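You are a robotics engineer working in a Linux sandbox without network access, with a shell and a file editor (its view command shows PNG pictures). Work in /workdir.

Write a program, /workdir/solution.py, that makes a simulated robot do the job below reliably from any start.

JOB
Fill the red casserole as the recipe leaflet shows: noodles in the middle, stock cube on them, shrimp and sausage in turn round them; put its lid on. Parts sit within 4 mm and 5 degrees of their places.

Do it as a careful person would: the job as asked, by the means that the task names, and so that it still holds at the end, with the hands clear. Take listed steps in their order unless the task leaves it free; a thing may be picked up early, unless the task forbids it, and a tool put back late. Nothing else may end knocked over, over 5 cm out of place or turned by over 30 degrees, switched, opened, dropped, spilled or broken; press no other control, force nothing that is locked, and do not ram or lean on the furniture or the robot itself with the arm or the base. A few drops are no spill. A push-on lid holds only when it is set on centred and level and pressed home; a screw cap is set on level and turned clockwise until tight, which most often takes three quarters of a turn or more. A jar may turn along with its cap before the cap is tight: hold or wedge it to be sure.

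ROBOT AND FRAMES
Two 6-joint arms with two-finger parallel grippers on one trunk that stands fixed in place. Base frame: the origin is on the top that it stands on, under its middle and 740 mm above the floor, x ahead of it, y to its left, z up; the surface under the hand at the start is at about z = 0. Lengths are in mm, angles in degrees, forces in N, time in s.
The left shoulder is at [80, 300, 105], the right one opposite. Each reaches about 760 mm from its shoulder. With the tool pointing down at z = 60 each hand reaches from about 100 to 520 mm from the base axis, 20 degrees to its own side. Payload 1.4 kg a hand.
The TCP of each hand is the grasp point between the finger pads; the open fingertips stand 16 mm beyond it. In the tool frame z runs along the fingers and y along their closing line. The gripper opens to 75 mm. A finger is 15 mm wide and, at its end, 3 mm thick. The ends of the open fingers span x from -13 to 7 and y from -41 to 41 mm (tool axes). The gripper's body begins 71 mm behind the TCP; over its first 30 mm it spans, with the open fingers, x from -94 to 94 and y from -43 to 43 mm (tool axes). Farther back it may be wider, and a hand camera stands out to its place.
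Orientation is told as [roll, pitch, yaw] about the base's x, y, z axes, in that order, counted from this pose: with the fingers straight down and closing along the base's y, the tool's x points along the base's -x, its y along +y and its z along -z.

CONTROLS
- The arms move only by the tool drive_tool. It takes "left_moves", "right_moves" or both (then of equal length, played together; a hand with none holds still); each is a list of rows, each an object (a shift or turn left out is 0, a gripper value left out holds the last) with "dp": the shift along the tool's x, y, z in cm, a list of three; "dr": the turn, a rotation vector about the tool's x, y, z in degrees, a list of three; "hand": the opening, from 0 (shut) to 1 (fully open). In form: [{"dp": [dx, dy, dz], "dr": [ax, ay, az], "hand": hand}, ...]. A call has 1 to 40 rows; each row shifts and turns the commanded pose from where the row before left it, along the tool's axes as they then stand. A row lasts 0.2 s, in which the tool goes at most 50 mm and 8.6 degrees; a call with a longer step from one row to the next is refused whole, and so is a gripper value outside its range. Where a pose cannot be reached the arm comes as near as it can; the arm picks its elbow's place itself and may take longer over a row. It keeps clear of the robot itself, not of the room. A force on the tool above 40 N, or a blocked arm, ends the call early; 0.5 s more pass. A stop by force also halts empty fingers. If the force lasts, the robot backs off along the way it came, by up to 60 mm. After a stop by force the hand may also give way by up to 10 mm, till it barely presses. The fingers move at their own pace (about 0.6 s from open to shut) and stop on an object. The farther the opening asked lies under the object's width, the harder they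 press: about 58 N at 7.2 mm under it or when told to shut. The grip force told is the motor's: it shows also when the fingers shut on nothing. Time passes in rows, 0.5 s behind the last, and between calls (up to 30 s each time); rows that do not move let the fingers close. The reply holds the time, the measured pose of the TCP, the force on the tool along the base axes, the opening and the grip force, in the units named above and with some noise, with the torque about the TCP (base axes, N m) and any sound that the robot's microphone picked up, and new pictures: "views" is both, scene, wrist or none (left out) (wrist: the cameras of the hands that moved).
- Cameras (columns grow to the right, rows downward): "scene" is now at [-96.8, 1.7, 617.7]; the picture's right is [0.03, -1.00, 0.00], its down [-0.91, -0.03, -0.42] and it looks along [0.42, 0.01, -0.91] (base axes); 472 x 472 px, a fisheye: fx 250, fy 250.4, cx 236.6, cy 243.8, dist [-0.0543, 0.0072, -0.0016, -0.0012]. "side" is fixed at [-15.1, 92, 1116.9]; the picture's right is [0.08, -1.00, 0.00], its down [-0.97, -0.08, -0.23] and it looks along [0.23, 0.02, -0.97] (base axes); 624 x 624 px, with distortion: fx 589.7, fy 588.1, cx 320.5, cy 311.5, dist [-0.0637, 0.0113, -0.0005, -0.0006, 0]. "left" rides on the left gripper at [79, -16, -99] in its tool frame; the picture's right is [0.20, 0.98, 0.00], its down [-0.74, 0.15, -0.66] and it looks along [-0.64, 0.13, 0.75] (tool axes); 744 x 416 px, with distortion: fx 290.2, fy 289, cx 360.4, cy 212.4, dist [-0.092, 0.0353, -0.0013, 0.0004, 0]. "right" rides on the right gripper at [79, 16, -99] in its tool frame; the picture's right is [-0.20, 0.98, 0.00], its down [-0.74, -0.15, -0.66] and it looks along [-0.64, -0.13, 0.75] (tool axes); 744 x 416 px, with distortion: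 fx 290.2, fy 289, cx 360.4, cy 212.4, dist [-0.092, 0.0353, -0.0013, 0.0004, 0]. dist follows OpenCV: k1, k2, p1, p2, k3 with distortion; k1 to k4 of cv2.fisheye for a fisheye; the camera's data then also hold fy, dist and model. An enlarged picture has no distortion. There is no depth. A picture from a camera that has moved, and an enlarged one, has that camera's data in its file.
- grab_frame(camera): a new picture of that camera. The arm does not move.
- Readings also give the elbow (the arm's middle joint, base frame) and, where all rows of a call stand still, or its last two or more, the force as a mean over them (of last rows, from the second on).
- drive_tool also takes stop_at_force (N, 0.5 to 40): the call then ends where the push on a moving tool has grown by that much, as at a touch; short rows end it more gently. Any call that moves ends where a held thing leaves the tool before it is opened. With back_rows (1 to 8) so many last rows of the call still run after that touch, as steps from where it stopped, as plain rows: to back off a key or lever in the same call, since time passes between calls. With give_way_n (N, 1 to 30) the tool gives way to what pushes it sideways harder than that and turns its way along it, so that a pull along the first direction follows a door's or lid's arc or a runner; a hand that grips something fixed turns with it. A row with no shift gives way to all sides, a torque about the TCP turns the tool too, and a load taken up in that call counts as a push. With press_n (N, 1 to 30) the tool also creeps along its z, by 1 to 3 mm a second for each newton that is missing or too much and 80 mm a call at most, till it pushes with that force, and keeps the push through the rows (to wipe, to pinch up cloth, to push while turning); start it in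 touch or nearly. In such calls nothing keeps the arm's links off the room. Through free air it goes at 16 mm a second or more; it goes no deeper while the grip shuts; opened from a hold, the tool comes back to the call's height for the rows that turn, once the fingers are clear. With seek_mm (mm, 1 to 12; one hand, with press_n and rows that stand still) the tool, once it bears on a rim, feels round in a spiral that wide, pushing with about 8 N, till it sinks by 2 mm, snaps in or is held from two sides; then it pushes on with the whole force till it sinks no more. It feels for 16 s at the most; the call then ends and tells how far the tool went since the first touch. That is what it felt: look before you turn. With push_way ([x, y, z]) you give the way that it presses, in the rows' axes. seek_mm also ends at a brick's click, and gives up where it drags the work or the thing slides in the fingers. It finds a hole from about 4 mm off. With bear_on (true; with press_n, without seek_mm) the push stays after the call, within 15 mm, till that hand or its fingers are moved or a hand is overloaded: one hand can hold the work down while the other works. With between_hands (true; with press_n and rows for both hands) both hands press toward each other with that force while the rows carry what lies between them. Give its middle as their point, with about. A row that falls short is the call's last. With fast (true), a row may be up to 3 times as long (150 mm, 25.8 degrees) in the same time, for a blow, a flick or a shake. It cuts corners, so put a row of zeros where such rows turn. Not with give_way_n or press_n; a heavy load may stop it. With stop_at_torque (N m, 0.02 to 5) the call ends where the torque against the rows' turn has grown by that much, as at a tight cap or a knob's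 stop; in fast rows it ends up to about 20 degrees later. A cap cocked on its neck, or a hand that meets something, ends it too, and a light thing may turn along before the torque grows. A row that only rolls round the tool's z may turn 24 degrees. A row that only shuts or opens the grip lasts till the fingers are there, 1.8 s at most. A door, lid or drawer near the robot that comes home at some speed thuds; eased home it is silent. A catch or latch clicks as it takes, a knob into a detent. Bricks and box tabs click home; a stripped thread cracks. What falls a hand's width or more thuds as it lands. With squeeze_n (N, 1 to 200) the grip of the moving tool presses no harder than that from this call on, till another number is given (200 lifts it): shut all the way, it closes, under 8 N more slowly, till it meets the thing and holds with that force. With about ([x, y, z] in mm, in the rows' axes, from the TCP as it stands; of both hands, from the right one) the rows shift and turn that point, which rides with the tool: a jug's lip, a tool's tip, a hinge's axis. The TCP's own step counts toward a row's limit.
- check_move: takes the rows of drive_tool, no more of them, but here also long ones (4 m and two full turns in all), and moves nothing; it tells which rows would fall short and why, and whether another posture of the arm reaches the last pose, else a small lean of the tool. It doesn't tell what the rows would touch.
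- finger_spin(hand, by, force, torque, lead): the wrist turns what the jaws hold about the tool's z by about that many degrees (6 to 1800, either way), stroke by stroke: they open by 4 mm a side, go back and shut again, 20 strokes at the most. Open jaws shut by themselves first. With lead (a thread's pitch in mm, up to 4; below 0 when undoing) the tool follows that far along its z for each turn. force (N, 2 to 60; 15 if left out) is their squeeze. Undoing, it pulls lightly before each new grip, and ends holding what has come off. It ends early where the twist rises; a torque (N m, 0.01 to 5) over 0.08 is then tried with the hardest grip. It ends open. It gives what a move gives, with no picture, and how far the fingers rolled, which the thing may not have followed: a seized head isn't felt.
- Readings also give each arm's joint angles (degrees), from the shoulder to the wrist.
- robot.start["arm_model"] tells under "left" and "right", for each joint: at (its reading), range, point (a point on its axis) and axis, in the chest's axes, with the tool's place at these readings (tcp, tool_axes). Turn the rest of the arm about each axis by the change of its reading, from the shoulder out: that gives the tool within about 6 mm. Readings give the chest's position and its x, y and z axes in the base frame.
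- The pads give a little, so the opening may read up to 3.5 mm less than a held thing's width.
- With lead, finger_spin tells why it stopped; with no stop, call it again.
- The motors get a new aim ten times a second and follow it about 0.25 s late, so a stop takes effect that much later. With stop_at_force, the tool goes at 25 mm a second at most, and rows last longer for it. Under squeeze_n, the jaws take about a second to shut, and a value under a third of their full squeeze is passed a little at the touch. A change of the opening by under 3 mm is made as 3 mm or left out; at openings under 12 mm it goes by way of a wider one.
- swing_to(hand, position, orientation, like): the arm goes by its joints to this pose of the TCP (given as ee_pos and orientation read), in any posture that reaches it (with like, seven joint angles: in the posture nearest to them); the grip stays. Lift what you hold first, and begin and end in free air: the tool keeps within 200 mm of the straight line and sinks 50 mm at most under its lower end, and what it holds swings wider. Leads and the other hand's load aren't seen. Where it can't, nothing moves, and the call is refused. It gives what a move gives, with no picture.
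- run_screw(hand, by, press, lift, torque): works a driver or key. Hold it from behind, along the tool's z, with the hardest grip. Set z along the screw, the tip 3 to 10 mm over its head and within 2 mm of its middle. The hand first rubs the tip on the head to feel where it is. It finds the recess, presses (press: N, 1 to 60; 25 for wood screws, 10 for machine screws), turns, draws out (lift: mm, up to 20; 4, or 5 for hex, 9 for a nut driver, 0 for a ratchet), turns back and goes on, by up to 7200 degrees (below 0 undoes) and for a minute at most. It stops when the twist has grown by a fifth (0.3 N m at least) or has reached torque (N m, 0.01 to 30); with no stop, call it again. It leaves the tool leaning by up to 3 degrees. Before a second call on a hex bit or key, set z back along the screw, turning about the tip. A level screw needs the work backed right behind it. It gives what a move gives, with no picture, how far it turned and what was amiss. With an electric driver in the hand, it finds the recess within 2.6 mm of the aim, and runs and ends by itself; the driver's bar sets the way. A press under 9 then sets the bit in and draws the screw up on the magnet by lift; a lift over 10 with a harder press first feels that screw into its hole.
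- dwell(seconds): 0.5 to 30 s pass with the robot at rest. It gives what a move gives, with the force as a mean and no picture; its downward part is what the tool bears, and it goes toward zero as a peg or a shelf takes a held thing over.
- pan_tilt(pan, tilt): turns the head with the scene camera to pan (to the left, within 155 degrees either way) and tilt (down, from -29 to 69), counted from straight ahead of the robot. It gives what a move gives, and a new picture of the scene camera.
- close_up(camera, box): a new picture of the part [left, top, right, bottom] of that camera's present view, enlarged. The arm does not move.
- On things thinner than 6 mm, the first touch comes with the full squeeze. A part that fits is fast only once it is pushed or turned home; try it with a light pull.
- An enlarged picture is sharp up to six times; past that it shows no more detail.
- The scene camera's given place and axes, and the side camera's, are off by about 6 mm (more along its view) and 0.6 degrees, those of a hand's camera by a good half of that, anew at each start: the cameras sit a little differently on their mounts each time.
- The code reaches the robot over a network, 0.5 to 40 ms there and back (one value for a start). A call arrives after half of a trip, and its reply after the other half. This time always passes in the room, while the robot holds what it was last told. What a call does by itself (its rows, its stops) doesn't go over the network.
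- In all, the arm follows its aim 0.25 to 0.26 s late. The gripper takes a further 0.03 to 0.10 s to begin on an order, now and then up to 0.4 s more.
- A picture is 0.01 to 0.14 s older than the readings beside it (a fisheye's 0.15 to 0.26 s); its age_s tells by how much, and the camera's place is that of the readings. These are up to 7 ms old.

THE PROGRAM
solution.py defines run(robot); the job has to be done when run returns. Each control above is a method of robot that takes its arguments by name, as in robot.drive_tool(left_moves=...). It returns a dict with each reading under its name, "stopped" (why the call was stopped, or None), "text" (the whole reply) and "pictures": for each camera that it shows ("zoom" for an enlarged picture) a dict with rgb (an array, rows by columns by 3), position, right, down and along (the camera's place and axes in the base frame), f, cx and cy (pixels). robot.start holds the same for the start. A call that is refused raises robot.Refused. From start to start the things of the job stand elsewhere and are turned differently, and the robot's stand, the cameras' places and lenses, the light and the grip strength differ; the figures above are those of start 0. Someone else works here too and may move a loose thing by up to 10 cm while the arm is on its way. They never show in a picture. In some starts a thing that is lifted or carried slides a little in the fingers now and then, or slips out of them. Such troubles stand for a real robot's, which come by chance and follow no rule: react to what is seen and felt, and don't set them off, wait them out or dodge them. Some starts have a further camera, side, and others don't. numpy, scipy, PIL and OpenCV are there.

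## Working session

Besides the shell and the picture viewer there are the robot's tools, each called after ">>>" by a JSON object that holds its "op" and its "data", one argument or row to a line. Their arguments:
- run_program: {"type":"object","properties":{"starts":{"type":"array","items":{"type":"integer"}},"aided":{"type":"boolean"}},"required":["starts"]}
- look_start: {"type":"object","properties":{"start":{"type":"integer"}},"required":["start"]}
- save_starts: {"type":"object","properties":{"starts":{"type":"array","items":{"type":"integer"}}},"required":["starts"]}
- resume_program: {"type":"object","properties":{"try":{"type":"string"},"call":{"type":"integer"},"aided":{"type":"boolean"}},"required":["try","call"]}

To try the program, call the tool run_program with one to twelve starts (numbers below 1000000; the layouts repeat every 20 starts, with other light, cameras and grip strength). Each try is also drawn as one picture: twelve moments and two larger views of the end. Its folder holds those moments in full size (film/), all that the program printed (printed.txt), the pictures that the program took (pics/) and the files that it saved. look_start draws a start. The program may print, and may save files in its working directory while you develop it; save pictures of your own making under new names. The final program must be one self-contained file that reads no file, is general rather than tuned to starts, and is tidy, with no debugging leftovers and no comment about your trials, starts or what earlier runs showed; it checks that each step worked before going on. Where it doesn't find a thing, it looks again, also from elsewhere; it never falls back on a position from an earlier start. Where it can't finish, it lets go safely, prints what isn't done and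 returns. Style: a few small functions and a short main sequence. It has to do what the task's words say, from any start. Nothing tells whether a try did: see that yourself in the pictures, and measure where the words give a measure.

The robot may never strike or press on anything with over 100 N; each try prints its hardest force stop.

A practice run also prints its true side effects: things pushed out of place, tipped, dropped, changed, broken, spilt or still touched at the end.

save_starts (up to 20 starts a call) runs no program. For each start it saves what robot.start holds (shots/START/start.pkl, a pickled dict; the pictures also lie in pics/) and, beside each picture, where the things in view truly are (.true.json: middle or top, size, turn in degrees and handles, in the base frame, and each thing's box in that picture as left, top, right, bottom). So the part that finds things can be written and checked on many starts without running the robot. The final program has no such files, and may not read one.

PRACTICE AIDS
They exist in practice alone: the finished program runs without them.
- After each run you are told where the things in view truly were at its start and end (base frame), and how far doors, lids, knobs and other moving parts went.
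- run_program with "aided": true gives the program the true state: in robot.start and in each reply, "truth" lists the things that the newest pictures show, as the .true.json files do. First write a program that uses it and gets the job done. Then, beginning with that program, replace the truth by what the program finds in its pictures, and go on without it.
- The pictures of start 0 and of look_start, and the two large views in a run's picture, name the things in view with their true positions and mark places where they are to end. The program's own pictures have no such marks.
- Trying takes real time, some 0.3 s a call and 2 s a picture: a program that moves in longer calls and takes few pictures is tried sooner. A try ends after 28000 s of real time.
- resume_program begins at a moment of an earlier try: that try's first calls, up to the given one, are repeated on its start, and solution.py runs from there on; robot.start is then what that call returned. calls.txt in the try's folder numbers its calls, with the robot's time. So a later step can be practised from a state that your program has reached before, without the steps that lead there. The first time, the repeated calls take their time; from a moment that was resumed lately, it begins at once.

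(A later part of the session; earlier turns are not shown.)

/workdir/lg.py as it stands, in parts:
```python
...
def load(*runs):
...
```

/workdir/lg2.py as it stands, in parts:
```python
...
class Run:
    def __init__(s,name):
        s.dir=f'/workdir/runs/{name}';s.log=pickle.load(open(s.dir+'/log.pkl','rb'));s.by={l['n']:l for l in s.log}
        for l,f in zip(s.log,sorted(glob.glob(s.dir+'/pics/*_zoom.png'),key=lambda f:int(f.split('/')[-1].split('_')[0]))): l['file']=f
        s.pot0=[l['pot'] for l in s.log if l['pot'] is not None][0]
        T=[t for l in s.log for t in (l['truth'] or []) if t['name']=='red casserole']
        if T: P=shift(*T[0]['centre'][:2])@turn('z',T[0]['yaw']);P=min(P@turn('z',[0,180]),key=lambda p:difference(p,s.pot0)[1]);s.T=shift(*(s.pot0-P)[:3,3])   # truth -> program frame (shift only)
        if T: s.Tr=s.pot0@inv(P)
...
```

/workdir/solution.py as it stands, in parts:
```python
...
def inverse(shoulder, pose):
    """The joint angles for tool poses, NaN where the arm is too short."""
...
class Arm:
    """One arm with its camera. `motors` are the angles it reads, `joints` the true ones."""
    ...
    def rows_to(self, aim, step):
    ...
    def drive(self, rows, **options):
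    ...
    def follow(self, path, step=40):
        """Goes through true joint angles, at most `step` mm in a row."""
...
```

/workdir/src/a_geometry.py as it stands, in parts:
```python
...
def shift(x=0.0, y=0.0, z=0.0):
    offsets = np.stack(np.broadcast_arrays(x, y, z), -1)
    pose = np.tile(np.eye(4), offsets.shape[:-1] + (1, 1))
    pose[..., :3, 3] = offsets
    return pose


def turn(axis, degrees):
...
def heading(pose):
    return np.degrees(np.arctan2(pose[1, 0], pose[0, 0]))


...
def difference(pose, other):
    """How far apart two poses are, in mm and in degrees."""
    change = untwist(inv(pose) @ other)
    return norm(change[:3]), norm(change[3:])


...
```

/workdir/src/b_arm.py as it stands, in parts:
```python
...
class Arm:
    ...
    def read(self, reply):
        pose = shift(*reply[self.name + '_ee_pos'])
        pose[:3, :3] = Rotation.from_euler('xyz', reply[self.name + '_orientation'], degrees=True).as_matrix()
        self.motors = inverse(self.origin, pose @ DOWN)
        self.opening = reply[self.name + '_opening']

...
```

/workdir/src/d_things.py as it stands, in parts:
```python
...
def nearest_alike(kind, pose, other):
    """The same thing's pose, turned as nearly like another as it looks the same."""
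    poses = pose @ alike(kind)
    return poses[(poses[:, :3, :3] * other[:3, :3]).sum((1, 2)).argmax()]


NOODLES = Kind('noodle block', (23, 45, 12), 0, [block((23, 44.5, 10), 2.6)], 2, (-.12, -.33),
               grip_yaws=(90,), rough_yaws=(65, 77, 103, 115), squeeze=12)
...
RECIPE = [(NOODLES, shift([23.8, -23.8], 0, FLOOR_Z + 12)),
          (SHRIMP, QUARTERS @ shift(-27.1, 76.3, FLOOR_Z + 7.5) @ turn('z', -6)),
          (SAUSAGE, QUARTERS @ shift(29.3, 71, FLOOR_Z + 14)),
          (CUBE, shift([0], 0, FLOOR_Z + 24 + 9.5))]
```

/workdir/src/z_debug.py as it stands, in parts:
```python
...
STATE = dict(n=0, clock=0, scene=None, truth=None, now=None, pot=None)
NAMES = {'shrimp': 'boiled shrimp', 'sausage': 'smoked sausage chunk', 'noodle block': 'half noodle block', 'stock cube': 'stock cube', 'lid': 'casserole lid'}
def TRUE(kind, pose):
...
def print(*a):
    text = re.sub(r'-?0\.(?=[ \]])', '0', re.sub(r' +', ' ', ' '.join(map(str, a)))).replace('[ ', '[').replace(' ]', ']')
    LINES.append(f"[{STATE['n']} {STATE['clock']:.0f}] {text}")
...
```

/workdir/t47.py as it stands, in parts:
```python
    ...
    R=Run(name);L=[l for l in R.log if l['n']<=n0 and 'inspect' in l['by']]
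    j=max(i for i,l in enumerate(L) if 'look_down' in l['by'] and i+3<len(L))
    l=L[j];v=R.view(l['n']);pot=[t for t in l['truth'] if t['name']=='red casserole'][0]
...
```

View /workdir/v/a.png

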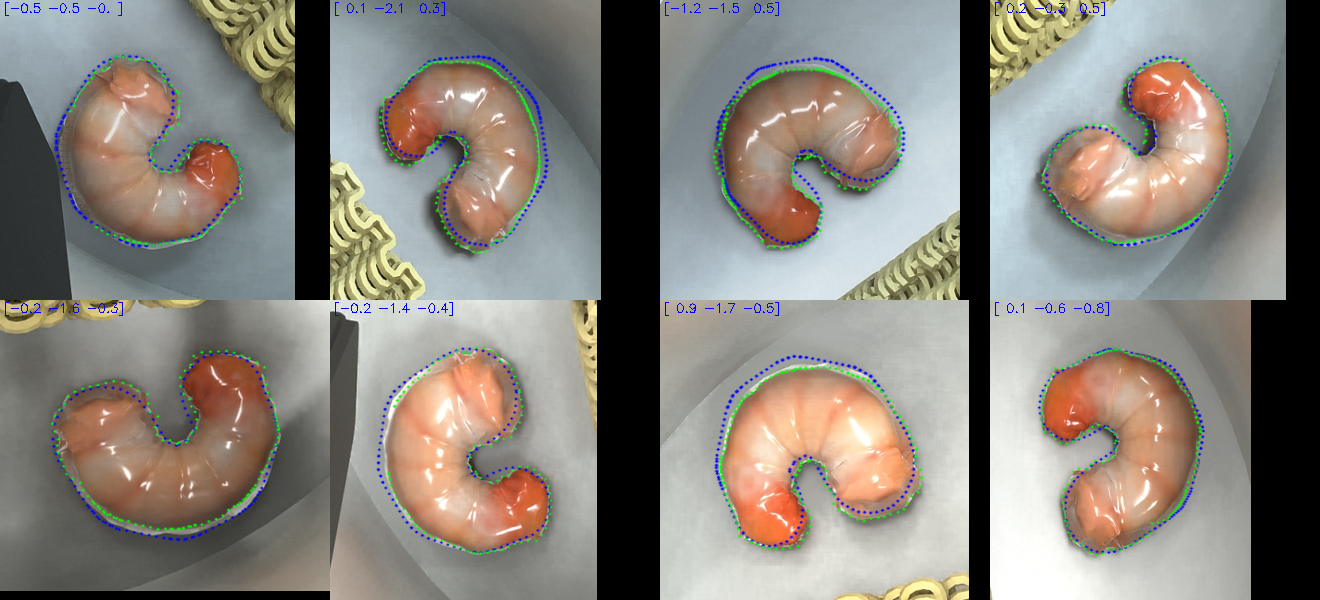

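```bash
cd /workdir && cat > t48.py <<'E'
# pushes: true noodle offsets before and after
from lg2 import *
import re
for name in sys.argv[1:]:
    R=Run(name);L=R.log
    f=f'runs/{name}/dbg.txt'
    import os
    if not os.path.exists(f): f=f'runs/{name}/printed.txt'
    def state(l):
        pot=[t for t in l['truth'] if t['name']=='red casserole']
        if not pot: return None
        pot=pot[0];P=shift(*pot['centre'][:2])@turn('z',pot['yaw']);mine=l['pot'];P=min(P@turn('z',[0,180]),key=lambda p:difference(p,mine)[1]);o={}
        for t in l['truth']:
            if t['name']=='half noodle block':
                tp=inv(P)@shift(*t['centre'])@turn('z',t['yaw']);pl=dict(RECIPE)[NOODLES];j=norm((pl-tp)[:,:2,3],axis=1).argmin();d=inv(pl[j])@nearest_alike(NOODLES,tp,pl[j])
                o[j]='%d:%.0f,%.0f,%.0f°%s'%(j,*d[:2,3],heading(d),' T%d'%t['tilt'] if t['tilt'] else '')
        return ' '.join(o[j] for j in sorted(o))
    I=[l for l in L if 'inspect' in l['by'] and 'look_down' in l['by']]
    lines=open(f).read().split('\n')
    for i,x in enumerate(lines):
        if ' push ' in x:
            n=int(x[1:].split()[0]);b=[l for l in I if l['n']<n][-1];a=[l for l in I if l['n']>n]
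            print(name[4:],re.sub(' +',' ',x),'|',state(b),'->',a and state(a[0]),'STOP' if 'STOP' in lines[i+1] else '')
E
python3 t48.py 021_start0 021_start1 021_start2 021_start5 021_start8 021_start19 021_start3 021_start14 019_start0 019_start1 019_start2 | cut -c1-150
```

```text
start0 [176 254] push left [-23. 0.] 8.8 7.0 | 0:0,-1,-1° 1:-8,-1,-0° -> 0:2,-1,1° 1:4,0,1° 
start0 [370 549] push right [ -0. -45.] 4.8 8.0 | 0:2,-5,3° 1:3,0,2° -> 0:0,0,2° 1:2,0,2° 
start1 [147 243] push left [-23. 0.] 9.3 7.0 | 0:-1,-1,0° 1:-9,0,0° -> 0:0,-1,1° 1:2,1,1° 
start1 [575 785] push left [23. 0.] 3.2 16.0 | 0:1,0,1° 1:2,1,2° -> 0:-4,2,1° 1:-2,2,1° 
start1 [911 1077] push left [-23. 0.] 3.8 19.0 | 0:-6,2,3° 1:-4,2,3° -> 0:0,3,4° 1:2,2,4° 
start1 [992 1169] push left [ 0. 45.] 1.7 19.0 | 0:0,3,4° 1:1,2,4° -> 0:0,2,5° 1:-0,-1,4° 
start2 [139 217] push left [23. 0.] 12.1 7.0 | 0:12,3,0° 1:-0,-2,-0° -> 0:-2,5,-2° 1:-1,-2,-1° 
start2 [170 261] push left [ 0. 45.] 4.1 8.0 | 0:-2,5,-2° 1:-1,-2,-1° -> 0:-2,-7,-1° 1:-1,-2,-1° 
start2 [194 301] push left [ -0. -45.] 7.4 7.0 | 0:-2,-7,-1° 1:-1,-2,-1° -> 0:-2,1,-1° 1:-1,-2,-1° 
start2 [721 1047] push left [ -0. -45.] 4.7 7.0 | 0:0,1,-2° 1:1,-5,-2° -> 0:0,1,-2° 1:1,2,-2° 
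start5 [135 212] push left [23. 0.] 11.2 7.0 | 0:11,1,1° 1:-0,-1,-0° -> 0:-3,1,-2° 1:-1,-1,-2° 
start5 [460 726] push left [-23. 0.] 3.4 10.0 | 0:-3,1,-2° 1:-2,1,-2° -> 0:1,1,-1° 1:3,-0,-1° 
start8 [158 259] push left [-23. 0.] 12.3 8.0 | 0:0,-1,-1° 1:-12,1,-1° -> 0:1,-1,-0° 1:3,2,1° 
start8 [301 493] push left [ 0. 45.] 2.6 7.0 | 0:-4,4,-1° 1:-2,4,-1° -> 0:-3,4,-1° 1:-4,-11,-0° STOP
start8 [326 537] push right [ 0. 45.] 4.1 7.0 | 0:-3,4,-1° 1:-4,-11,-0° -> 0:-3,-2,-3° 1:-4,-11,-0° 
start8 [365 584] push right [ -0. -45.] 1.8 35.0 | 0:-3,-2,-3° 1:-4,-11,-0° -> 0:-3,9,-1° 1:-4,-11,-0° 
start8 [398 627] push right [ 0. 45.] 8.9 7.0 | 0:-3,9,-1° 1:-4,-11,-0° -> 0:-3,9,-1° 1:-4,-11,-0° STOP
start8 [411 654] push right [ 0. 45.] 8.9 7.0 | 0:-3,9,-1° 1:-4,-11,-0° -> 0:-4,-1,-2° 1:-4,-11,-0° 
start8 [744 1158] push right [ 0. 45.] 11.2 7.0 | 0:-9,12,-3° 1:-10,-12,-3° -> 0:-10,1,-4° 1:-10,-12,-4° 
start19 [402 606] push left [-23. 0.] 11.6 8.0 | 0:-1,1,-0° 1:-11,-7,1° -> 0:-1,1,1° 1:1,-7,1° 
start19 [429 646] push right [ -0. -45.] 7.2 7.0 | 0:-1,1,1° 1:1,-7,1° -> 0:-1,1,1° 1:-0,0,1° 
start19 [539 794] push left [ 0. 45.] 4.5 7.0 | 0:-2,5,2° 1:-0,0,1° -> 0:-1,-9,3° 1:-0,0,2° 
start3 [154 230] push left [-23. 0.] 7.7 7.0 | 0:1,0,1° 1:-7,1,-0° -> 0:1,0,1° 1:1,1,2° 
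start3 [699 1004] push left [-23. 0.] 3.2 8.0 | 0:-4,2,-2° 1:-2,1,-2° -> 0:8,2,-6° 1:10,5,-6° 
start3 [736 1050] push right [23. 0.] 7.9 26.0 | 0:8,2,-6° 1:10,5,-6° -> 0:0,0,-5° 1:3,4,-5° 
start3 [764 1086] push left [23. 30.] 2.6 54.0 | 0:0,0,-5° 1:3,4,-5° -> 0:-6,0,-4° 1:-3,4,-4° 
start3 [804 1135] push left [-23. -30.] 5.2 10.0 | 0:-6,0,-4° 1:-3,4,-4° -> 0:7,5,-1° 1:9,11,-1° 
start3 [836 1176] push right [23. 0.] 7.9 29.0 | 0:7,5,-1° 1:9,11,-1° -> 0:1,4,-2° 1:3,12,-2° 
start3 [863 1210] push right [ 0. 45.] 11.4 8.0 | 0:1,4,-2° 1:3,12,-2° -> 0:1,4,-2° 1:2,-3,-3° 
start3 [917 1294] push left [ -0. -45.] 3.2 7.0 | 0:1,4,-2° 1:2,-4,-3° -> 0:2,4,-1° 1:4,4,-1° 
start3 [944 1333] push right [ 0. 45.] 3.7 8.0 | 0:2,4,-1° 1:4,4,-1° -> 0:2,-1,-1° 1:4,3,-1° 
start3 [984 1388] push right [ 0. 45.] 4.1 7.0 | 0:2,-1,-1° 1:4,3,-1° -> 0:2,-1,-1° 1:4,2,-1° 
start3 [1021 1439] push right [ 0. 45.] 2.5 7.0 | 0:2,-1,-1° 1:4,2,-1° -> 0:2,-1,-1° 1:4,-4,-1° 
start3 [1057 1489] push left [ -0. -45.] 3.2 7.0 | 0:2,-1,-1° 1:4,-4,-1° -> 0:3,-1,-1° 1:5,2,-1° 
start14 [149 243] push left [-23. 0.] 10.1 7.0 | 0:-1,-2,-0° 1:-9,-2,-0° -> 0:-2,-2,-0° 1:-1,-2,1° 
start14 [289 439] push left [ 0. 45.] 3.6 9.0 | 0:0,4,5° 1:-1,-2,1° -> 0:-1,-2,4° 1:-1,-2,1° 
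start14 [639 978] push left [ 0. 45.] 4.5 8.0 | 0:1,4,3° 1:-0,-1,2° -> 0:1,-3,3° 1:-0,-1,2° 
start14 [668 1017] push right [ 23. -30.] 3.2 8.0 | 0:1,-3,3° 1:-0,-1,2° -> 0:-5,-2,-0° 1:-3,-0,-0° 
start0 [155 235] push left [-23. 0.] 7.6 7.0 | 0:-1,-1,-2° -> 0:1,-1,-1° 1:1,-1,1° 
start0 [171 268] push left [ -0. -45.] 1.9 7.0 | 0:1,-1,-1° 1:-7,-2,-1° -> 0:1,-1,-1° 1:1,-1,0° 
start0 [326 527] push left [ 23. -30.] 4.1 10.0 | 0:2,0,1° 1:2,1,1° -> 0:-2,4,0° 1:-0,1,0° 
start0 [347 566] push left [ 0. 45.] 3.9 7.0 | 0:2,3,5° 1:2,1,2° -> 0:-2,-4,0° 1:-1,1,0° 
start0 [367 602] push left [ -0. -45.] 4.1 33.0 | 0:-2,4,0° 1:-0,1,0° -> 0:-2,2,0° 1:-1,1,0° 
start1 [303 444] push right [ -0. -45.] 4.0 7.0 | 0:192,121,-87° -> 0:0,4,1° 1:-12,-0,1° 
start1 [324 479] push left [-23. 0.] 12.4 7.0 | 0:0,-4,1° 1:-12,-0,1° -> 0:1,4,2° 1:3,1,2° 
start1 [382 571] push left [ 0. 45.] 4.2 7.0 | 0:1,4,2° 1:3,1,2° -> 0:2,-3,3° 1:3,1,2° 
start1 [570 853] push left [ 23. -30.] 6.6 8.0 | 0:2,-3,3° 1:3,1,2° -> 0:-1,-1,-0° 1:1,1,-0° 
start2 [175 270] push left [23. 0.] 7.7 7.0 | 0:184,115,-87° 1:1,-2,1° -> 0:-4,1,-1° 1:-2,-2,-1° 
start2 [194 302] push left [-23. 0.] 2.4 7.0 | 0:7,1,0° 1:1,-2,1° -> 0:0,1,0° 1:2,-3,-0° 
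start2 [285 435] push left [ -0. -45.] 3.4 7.0 | 0:0,1,0° 1:1,-3,-0° -> 0:0,1,0° 1:2,3,-0° 
start2 [612 997] push left [23. 0.] 3.4 8.0 | 0:1,1,0° 1:3,0,-0° -> 0:-3,0,0° 1:-1,-1,-0° 
```

```bash
cd /workdir && ls runs/021_start2; sed -n '175,186p' runs/021_start2/calls.txt | cut -c1-220; python3 - <<'E'
import pickle
C=pickle.load(open('/workdir/runs/021_start2/calls.pkl','rb'))
print(type(C),len(C)); 
c=C[0] if isinstance(C,tuple) else C
print(str(c[178])[:600])
E
```

```text
calls.pkl
calls.txt
film
film.png
log.pkl
pics
printed.txt
solution.py
175 278.4 s drive_tool
176 279.9 s drive_tool
177 280.9 s drive_tool
178 281.8 s drive_tool
179 283.2 s drive_tool
180 284.1 s drive_tool
181 285.1 s drive_tool
182 286.1 s drive_tool
183 287.2 s drive_tool
184 289.8 s drive_tool
185 290.9 s drive_tool
186 296.3 s drive_tool
<class 'tuple'> 2
(179, 'drive_tool', 283.2, [{'name': 'red casserole', 'centre': [371.0, 150.0, 34.0], 'size': [225.0, 303.0, 68.0], 'yaw': -90.0, 'tilt': 0, 'foot_top_z': [0.0, 68.0]}, {'name': 'boiled shrimp', 'centre': [260.0, -5.0, 16.0], 'size': [41.0, 33.0, 15.0], 'yaw': -146.0, 'tilt': 0, 'foot_top_z': [9.0, 24.0]}, {'name': 'smoked sausage chunk', 'centre': [240.0, -59.0, 23.0], 'size': [33.0, 33.0, 28.0], 'yaw': -89.0, 'tilt': 0, 'foot_top_z': [9.0, 37.0]}, {'name': 'boiled shrimp', 'centre': [412.0, -147.0, 16.0], 'size': [41.0, 33.0, 15.0], 'yaw': 133.0, 'tilt': 0, 'foot_top_z': [9.0, 24.0]}, {'name
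```

```bash
cd /workdir && cat > t49.py <<'E'
import pickle,sys,numpy as np
for a in sys.argv[1:]:
    s,n=a.split(':');n=int(n)
    C={c[0]:c for c in pickle.load(open(f'runs/021_start{s}/calls.pkl','rb'))[0]};last=None;out=[]
    for k in range(n,n+24):
        T=[(*map(int,t['centre']),int(t['yaw'])) for t in (C[k][3] or []) if 'noodle' in t['name']]
        dt=C[k][2]-C[k-1][2]
        if last and T!=last and len(T)==len(last): out.append(f'{k-n}({dt:.1f}s)'+str([tuple(int(x) for x in np.subtract(a,b)) for a,b in zip(T,last)]).replace(' ',''))
        else: out.append(f'{dt:.1f}' if C[k][1]=='drive_tool' else C[k][1][:2])
        last=T or last
    print(a,' '.join(out))
E
python3 t49.py 2:170 2:139 19:539 8:365 3:699 3:804 14:639 1:575 5:135 8:158
```

```text
2:170 cl 7.3 5.2 2.7 1.0 0.9 6(1.5s)[(0,0,0,0),(-1,0,0,0)] 1.0 0.9 9(1.4s)[(0,0,0,0),(-3,0,0,0)] 10(0.9s)[(0,0,0,0),(-7,0,0,1)] 11(1.0s)[(0,0,0,0),(-1,0,0,0)] 1.0 1.1 2.6 1.1 5.4 cl cl cl 4.4 cl cl cl
2:139 cl 5.8 5.1 2.8 0.9 1.2 0.9 1.1 0.9 1.0 0.9 1.0 0.9 13(2.0s)[(0,0,0,0),(1,8,0,-2)] 14(0.9s)[(0,0,0,0),(0,4,0,-1)] 15(1.0s)[(0,1,0,-1),(0,1,0,0)] 16(0.9s)[(0,0,0,0),(0,1,0,1)] 17(0.7s)[(0,0,0,0),(1,0,0,0)] 1.0 0.7 1.8 2.7 1.2 4.0
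19:539 cl 6.5 5.3 2.7 0.9 5(1.8s)[(-3,0,0,0),(0,0,0,0)] 6(0.9s)[(-1,0,0,0),(0,0,0,0)] 0.9 8(1.3s)[(-4,-1,0,1),(0,0,0,1)] 9(0.9s)[(-5,0,0,0),(0,0,0,0)] 10(0.9s)[(-1,0,0,0),(0,0,0,0)] 1.2 2.3 1.1 5.4 cl cl cl cl 4.2 cl cl cl cl
8:365 cl 8.9 1.1 2.6 0.9 1.0 0.9 0.8 0.7 0.7 1.2 0.9 1.0 0.9 0.9 1.1 0.9 17(1.4s)[(10,0,0,2),(0,0,0,0)] 18(1.0s)[(1,0,0,0),(0,0,0,0)] 0.7 1.2 2.5 1.2 5.3
3:699 cl 5.4 5.3 2.7 0.9 0.9 1.2 1.1 0.9 0.9 1.1 0.9 0.9 0.7 1.0 0.9 0.9 1.0 18(1.5s)[(0,-12,0,-3),(4,-12,0,-3)] 19(1.1s)[(0,0,0,-1),(0,0,0,-1)] 0.9 0.9 1.2 2.3
3:804 cl 5.5 5.1 2.7 0.9 0.9 1.0 1.1 0.9 1.0 0.9 0.9 12(1.3s)[(5,-13,0,3),(7,-12,0,3)] 1.1 0.9 1.0 0.9 1.0 0.9 1.1 2.3 1.6 2.7 cl
14:639 5.1 5.4 5.3 2.9 0.9 0.9 1.0 7(1.5s)[(0,0,0,0),(-2,1,0,0)] 0.9 0.9 0.9 1.0 12(1.7s)[(0,0,0,0),(-3,0,0,0)] 13(0.9s)[(0,0,0,0),(-1,-1,0,0)] 14(1.1s)[(0,0,0,0),(-1,0,0,0)] 2.8 1.1 5.4 cl cl cl cl cl cl
1:575 cl 5.3 5.1 2.7 1.0 1.1 0.9 0.8 1.3 9(0.9s)[(0,2,0,0),(0,1,0,-1)] 10(1.1s)[(2,3,0,0),(1,3,0,0)] 0.9 1.1 2.5 1.1 4.0 cl cl cl cl cl cl cl cl
5:135 cl 7.7 5.1 2.8 0.9 1.5 1.0 0.8 1.1 9(1.9s)[(0,0,0,0),(1,7,0,-2)] 10(0.9s)[(0,0,0,0),(1,5,0,0)] 11(1.0s)[(0,1,0,-2),(-1,2,0,-1)] 0.9 0.9 1.6 2.5 1.2 4.0 cl cl cl 4.4 cl cl
8:158 cl 8.3 3.5 2.4 1.3 1.0 1.0 1.0 0.9 9(2.4s)[(0,0,0,0),(1,-11,0,3)] 10(1.1s)[(0,-1,0,1),(-1,-3,0,-1)] 11(1.5s)[(0,0,0,0),(0,-1,0,0)] 2.6 4.0 5.0 cl cl cl 5.4 cl cl cl cl ch
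```

```bash
cd /workdir && cat > x_ctrl.py <<'E'


def run(robot):
    import pickle
    data = []
    for arm in (Arm(robot, 'left'), Arm(robot, 'right')):
        for reach, tilt in ((330, 0), (470, 20)):
            pose = shift(60 + reach, 300 * arm.side, 130) @ turn('y', 180 - tilt)
            goal = inverse(arm.shoulder, pose)
            arm.follow([goal + 3, goal - 2, goal])
            for step, count in ((.1, 10), (.3, 5), (-.3, 14), (-.1, 10), (.3, 14)):
                for _ in range(count):
                    arm.drive(arm.rows_to(arm.aim + step, 12))
                    data.append((arm.name, reach, step, arm.aim.copy(), arm.motors.copy()))
            arm.aim = arm.aim.copy()
        arm.follow([arm.parked])
    pickle.dump(data, open('ctrl.pkl', 'wb'))
E
cat src/[a-i]_*.py x_ctrl.py > solution.py
```

```text
(no output)
```

>>> {"op": "run_program", "data": {
  "starts": [6,7],
  "aided": true
}}

```text
start 6: the program ran to its end; ended at 176 s after 218 calls; force stops 0; side effects: none; picture: runs/023_start6/film.png
truly, at the start (base frame, mm): red casserole middle [367.0, -54.0, 34.0], turned -91.0 degrees; boiled shrimp middle [259.0, -205.0, 16.0], turned 91.0 degrees; smoked sausage chunk middle [258.0, -365.0, 23.0], turned -90.0 degrees; boiled shrimp middle [262.0, -295.0, 16.0], turned 10.0 degrees; smoked sausage chunk middle [324.0, -365.0, 23.0], turned -40.0 degrees; boiled shrimp middle [324.0, -231.0, 16.0], turned 90.0 degrees; smoked sausage chunk middle [390.0, -392.0, 23.0], turned 64.0 degrees; boiled shrimp middle [326.0, -306.0, 16.0], turned 170.0 degrees; smoked sausage chunk middle [460.0, -346.0, 23.0], turned -72.0 degrees; half noodle block middle [415.0, -238.0, 21.0], turned -6.0 degrees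; half noodle block middle [486.0, -258.0, 21.0], turned 3.0 degrees; stock cube middle [523.0, -347.0, 19.0], turned 15.0 degrees; casserole lid middle [410.0, 193.0, 29.0], turned -90.0 degrees; white prep board middle [376.0, -293.0, 5.0], turned -90.0 degrees; pepper jar middle [331.0, 375.0, 40.0], turned -65.0 degrees; cayenne jar middle [251.0, 375.0, 40.0], turned -90.0 degrees
truly, at the end (base frame, mm): red casserole middle [367.0, -54.0, 34.0], turned -91.0 degrees; boiled shrimp middle [259.0, -205.0, 16.0], turned 91.0 degrees; smoked sausage chunk middle [258.0, -365.0, 23.0], turned -90.0 degrees; boiled shrimp middle [262.0, -295.0, 16.0], turned 10.0 degrees; smoked sausage chunk middle [324.0, -365.0, 23.0], turned -40.0 degrees; boiled shrimp middle [324.0, -231.0, 16.0], turned 90.0 degrees; smoked sausage chunk middle [390.0, -392.0, 23.0], turned 64.0 degrees; boiled shrimp middle [326.0, -306.0, 16.0], turned 170.0 degrees; smoked sausage chunk middle [460.0, -346.0, 23.0], turned -72.0 degrees; half noodle block middle [415.0, -238.0, 21.0], turned -6.0 degrees; half noodle block middle [486.0, -258.0, 21.0], turned 3.0 degrees; stock cube middle [523.0, -347.0, 19.0], turned 15.0 degrees; casserole lid middle [410.0, 193.0, 29.0], turned -90.0 degrees; cayenne jar middle [251.0, 375.0, 40.0], turned -90.0 degrees; garlic jar middle [251.0, 450.0, 40.0], turned -90.0 degrees; pepper jar middle [331.0, 375.0, 40.0], turned -65.0 degrees

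start 7: the program ran to its end; ended at 182 s after 218 calls; force stops 0; side effects: none; picture: runs/023_start7/film.png
truly, at the start (base frame, mm): red casserole middle [375.0, 137.0, 34.0], turned -91.0 degrees; boiled shrimp middle [267.0, -33.0, 16.0], turned -70.0 degrees; smoked sausage chunk middle [269.0, -149.0, 23.0], turned 92.0 degrees; boiled shrimp middle [405.0, -198.0, 14.0], turned -104.0 degrees; smoked sausage chunk middle [209.0, -192.0, 17.0], turned -158.0 degrees; boiled shrimp middle [324.0, -31.0, 16.0], turned 90.0 degrees; smoked sausage chunk middle [460.0, -139.0, 23.0], turned 100.0 degrees; boiled shrimp middle [340.0, -95.0, 16.0], turned -117.0 degrees; smoked sausage chunk middle [580.0, -155.0, 14.0], turned -38.0 degrees; half noodle block middle [404.0, -58.0, 21.0], turned -3.0 degrees; half noodle block middle [486.0, -58.0, 21.0], turned 3.0 degrees; stock cube middle [451.0, -191.0, 19.0], turned 45.0 degrees; casserole lid middle [378.0, 401.0, 29.0], turned -94.0 degrees; green pepper square middle [377.0, -316.0, 11.0], turned -81.0 degrees; green pepper square middle [377.0, -254.0, 11.0], turned -90.0 degrees; small wooden board middle [376.0, -285.0, 3.0], turned -90.0 degrees
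truly, at the end (base frame, mm): red casserole middle [375.0, 137.0, 34.0], turned -91.0 degrees; boiled shrimp middle [267.0, -33.0, 16.0], turned -70.0 degrees; smoked sausage chunk middle [269.0, -149.0, 23.0], turned 92.0 degrees; boiled shrimp middle [405.0, -198.0, 14.0], turned -104.0 degrees; smoked sausage chunk middle [209.0, -192.0, 17.0], turned -158.0 degrees; boiled shrimp middle [324.0, -31.0, 16.0], turned 90.0 degrees; smoked sausage chunk middle [460.0, -139.0, 23.0], turned 100.0 degrees; boiled shrimp middle [340.0, -95.0, 16.0], turned -117.0 degrees; smoked sausage chunk middle [580.0, -155.0, 14.0], turned -38.0 degrees; half noodle block middle [404.0, -58.0, 21.0], turned -3.0 degrees; half noodle block middle [486.0, -58.0, 21.0], turned 3.0 degrees; stock cube middle [451.0, -191.0, 19.0], turned 45.0 degrees; casserole lid middle [444.0, 473.0, 29.0], turned -95.0 degrees; cayenne jar middle [251.0, 575.0, 40.0], turned -90.0 degrees; sausage round middle [253.0, -316.0, 17.0], turned -90.0 degrees; skewer stand middle [331.0, -450.0, 78.0], turned -90.0 degrees
```

```bash
cd /workdir && python3 - <<'E'
import pickle,numpy as np
np.set_printoptions(precision=2,suppress=True,linewidth=250)
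D=pickle.load(open('runs/023_start6/ctrl.pkl','rb'))
for b in (0,1,3):
    d=D[b*53:(b+1)*53];aim=np.array([x[3] for x in d]);m=np.array([x[4] for x in d])
    print(d[0][:2])
    for j in range(6):
        st=np.round(np.diff(m[:,j])*100).astype(int)
        print('J',j+1,' | '.join(' '.join(map(str,st[a:b])) for a,b in ((0,9),(9,14),(14,28),(28,38),(38,52))),' lead',(aim-m)[[9,14,28,38,52],j])
E
```

```text
('left', 330)
J 1 12 5 2 12 4 6 18 -2 9 | 42 25 36 40 41 | -5 -13 -17 -7 -25 -20 -44 -24 -35 -13 -49 -50 -7 -44 | -4 -2 -9 -21 -4 -13 0 -13 -12 -2 | 0 2 23 6 1 44 14 52 24 19 9 47 28 27  lead [ 0.62  0.28 -0.4  -0.61  0.63]
J 2 4 46 5 5 2 17 -10 21 2 | 20 67 -4 75 16 | -2 -3 4 -6 6 -8 -10 8 -10 3 -4 -46 -20 -41 | -5 -7 1 -23 5 -35 3 -2 -23 -17 | 2 5 2 0 3 -5 7 1 7 -2 3 59 23 9  lead [ 1.28  1.04 -1.86 -1.85  1.21]
J 3 18 12 2 20 6 -7 21 21 6 | 19 7 64 -5 38 | 6 -1 -10 3 -12 8 -33 -34 -29 -35 2 -35 -10 -29 | -27 -9 -47 -13 -10 24 -14 -12 -23 3 | -4 -6 6 -2 0 48 5 37 39 13 17 15 53 -2  lead [ 0.67  0.95 -1.17 -0.89  1.11]
J 4 -2 43 3 5 2 10 -11 17 2 | 24 47 13 63 19 | -3 4 6 -8 5 -11 -8 4 -24 -29 -39 -31 -30 -40 | -8 -13 5 -14 5 -40 11 -5 -24 -16 | 1 11 2 2 7 -3 8 11 15 19 30 57 26 15  lead [ 1.29  1.14 -1.02 -1.03  1.19]
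J 5 19 9 0 10 0 18 10 -1 0 | 45 36 33 32 34 | -1 -1 -9 1 -9 0 -16 -26 -54 -5 -47 -43 -8 -49 | -9 -9 -10 -10 -10 -21 0 -20 -1 0 | 0 0 10 0 0 11 10 50 29 20 9 47 36 18  lead [ 1.06  0.76 -0.78 -0.88  0.92]
J 6 32 25 1 2 -6 26 8 -2 -1 | 62 4 46 29 21 | 5 7 -7 -7 -5 0 -14 -24 -35 -33 -19 -59 -27 -14 | -14 -22 -9 -31 -4 -3 0 -13 -12 -2 | 0 2 3 6 1 4 24 42 34 -1 29 27 38 17  lead [ 1.1   0.98 -0.92 -0.83  1.11]
('left', 470)
J 1 4 1 13 12 3 37 8 4 1 | 38 38 28 25 25 | 2 -6 -18 -6 -4 -40 -21 -43 -28 -22 -43 -40 -11 -41 | 2 -8 -1 -11 -13 0 -9 -10 -27 -11 | 1 4 26 2 16 22 45 39 23 26 20 45 33 38  lead [ 0.66  0.61 -0.37 -0.49  0.31]
J 2 4 0 6 13 -4 12 3 24 23 | 36 8 54 -1 15 | 19 8 -9 0 -3 -6 0 2 2 -7 3 -10 -12 -36 | -18 0 6 -11 3 -38 -9 8 -15 6 | -16 3 14 -5 -2 6 2 -3 -6 11 5 3 30 22  lead [ 1.39  1.77 -1.93 -2.25  1.29]
J 3 -2 0 -5 23 28 -15 1 25 -13 | 8 47 -3 33 67 | 19 -19 18 -5 -4 -22 -39 -65 -19 -35 -13 9 -57 -16 | 2 -20 -111 9 -44 22 10 -85 20 -24 | 28 -5 -25 10 56 43 13 83 43 -14 -3 23 56 -16  lead [ 0.44  0.42 -1.31 -0.09  1.19]
J 4 28 9 0 34 -4 24 6 11 30 | 26 8 60 0 20 | 22 21 -19 4 -3 -3 -1 1 -64 -9 -23 -50 -22 -37 | -14 -10 5 -8 -9 -33 -11 17 -14 9 | -23 2 21 -6 -4 11 5 -1 13 33 28 45 44 46  lead [ 1.01  1.38 -1.   -1.31  0.73]
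J 5 11 0 17 0 1 45 2 0 0 | 34 47 31 25 20 | 8 0 -9 -1 0 -9 -3 -43 -39 3 -55 -42 -13 -36 | -2 0 0 -4 -21 0 -10 -14 -43 -14 | 0 1 12 1 13 -9 39 27 37 15 16 51 21 56  lead [ 1.07  1.01 -0.79 -0.7   0.69]
J 6 3 1 51 2 2 16 7 4 1 | 18 67 18 24 16 | 3 4 2 -6 -4 -1 -21 -23 -8 -32 -61 -10 -49 -20 | -7 2 -1 -11 -31 0 1 -9 -35 -10 | 1 4 6 2 5 1 23 18 50 15 19 72 13 27  lead [ 1.15  1.23 -0.71 -0.7   0.92]
('right', 470)
J 1 2 -3 5 4 0 6 17 2 27 | 25 25 24 13 57 | -2 -21 -9 -15 -38 -7 -46 -18 -57 -22 -20 -19 -49 -21 | -18 -23 1 -1 -11 -15 -17 -7 -3 0 | 0 22 12 9 22 43 18 46 22 34 24 37 33 11  lead [ 0.37  0.43 -0.31 -0.38  0.47]
J 2 17 3 76 -2 5 -7 5 36 60 | 15 -6 19 37 -6 | 47 -11 4 8 -6 -4 -2 5 -3 4 -6 -3 -2 -6 | -24 8 -33 -39 -8 -2 -32 -8 -7 5 | -16 3 15 -17 9 0 4 5 5 -12 6 -8 8 45  lead [ 0.78  1.69 -2.75 -2.36  1.38]
J 3 -25 7 -13 30 -1 14 -8 6 -21 | 3 72 113 -15 57 | -38 10 -11 -11 -1 3 -60 -93 -6 -21 -80 1 -43 -43 | 17 -29 -7 1 -7 0 -35 -7 -35 -14 | 28 -7 -18 33 62 85 -1 -1 -6 27 6 61 2 -3  lead [ 0.88  0.07 -0.19 -0.06  1.47]
J 4 28 0 67 2 5 -7 4 18 51 | 14 -6 20 49 -8 | 52 -9 7 3 -14 -9 -9 -22 -14 -44 -5 -39 -6 -11 | -33 11 -10 -62 -5 -8 -33 -5 -7 8 | -23 4 13 -16 19 -5 28 56 21 35 19 -11 40 39  lead [ 0.4   1.22 -1.78 -1.31  0.7 ]
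J 5 11 -8 23 1 0 2 38 3 17 | 31 10 16 18 64 | 1 -10 0 -1 -11 -1 -3 -8 -33 -24 -26 -22 -36 -29 | -22 -40 3 -1 -4 2 -24 -13 -9 0 | 0 14 1 0 2 12 3 18 4 33 44 33 10 19  lead [ 1.01  1.11 -1.07 -0.99  1.27]
J 6 2 6 14 4 0 6 26 12 -3 | 43 5 44 4 27 | 18 -1 1 -5 -8 -7 -26 -9 -55 -21 -30 -9 -57 -29 | -8 -32 11 -1 -10 -24 -6 -7 -21 0 | 0 11 2 -1 1 31 8 53 12 42 14 46 4 40  lead [ 0.83  1.1  -0.71 -0.74  0.85]
```

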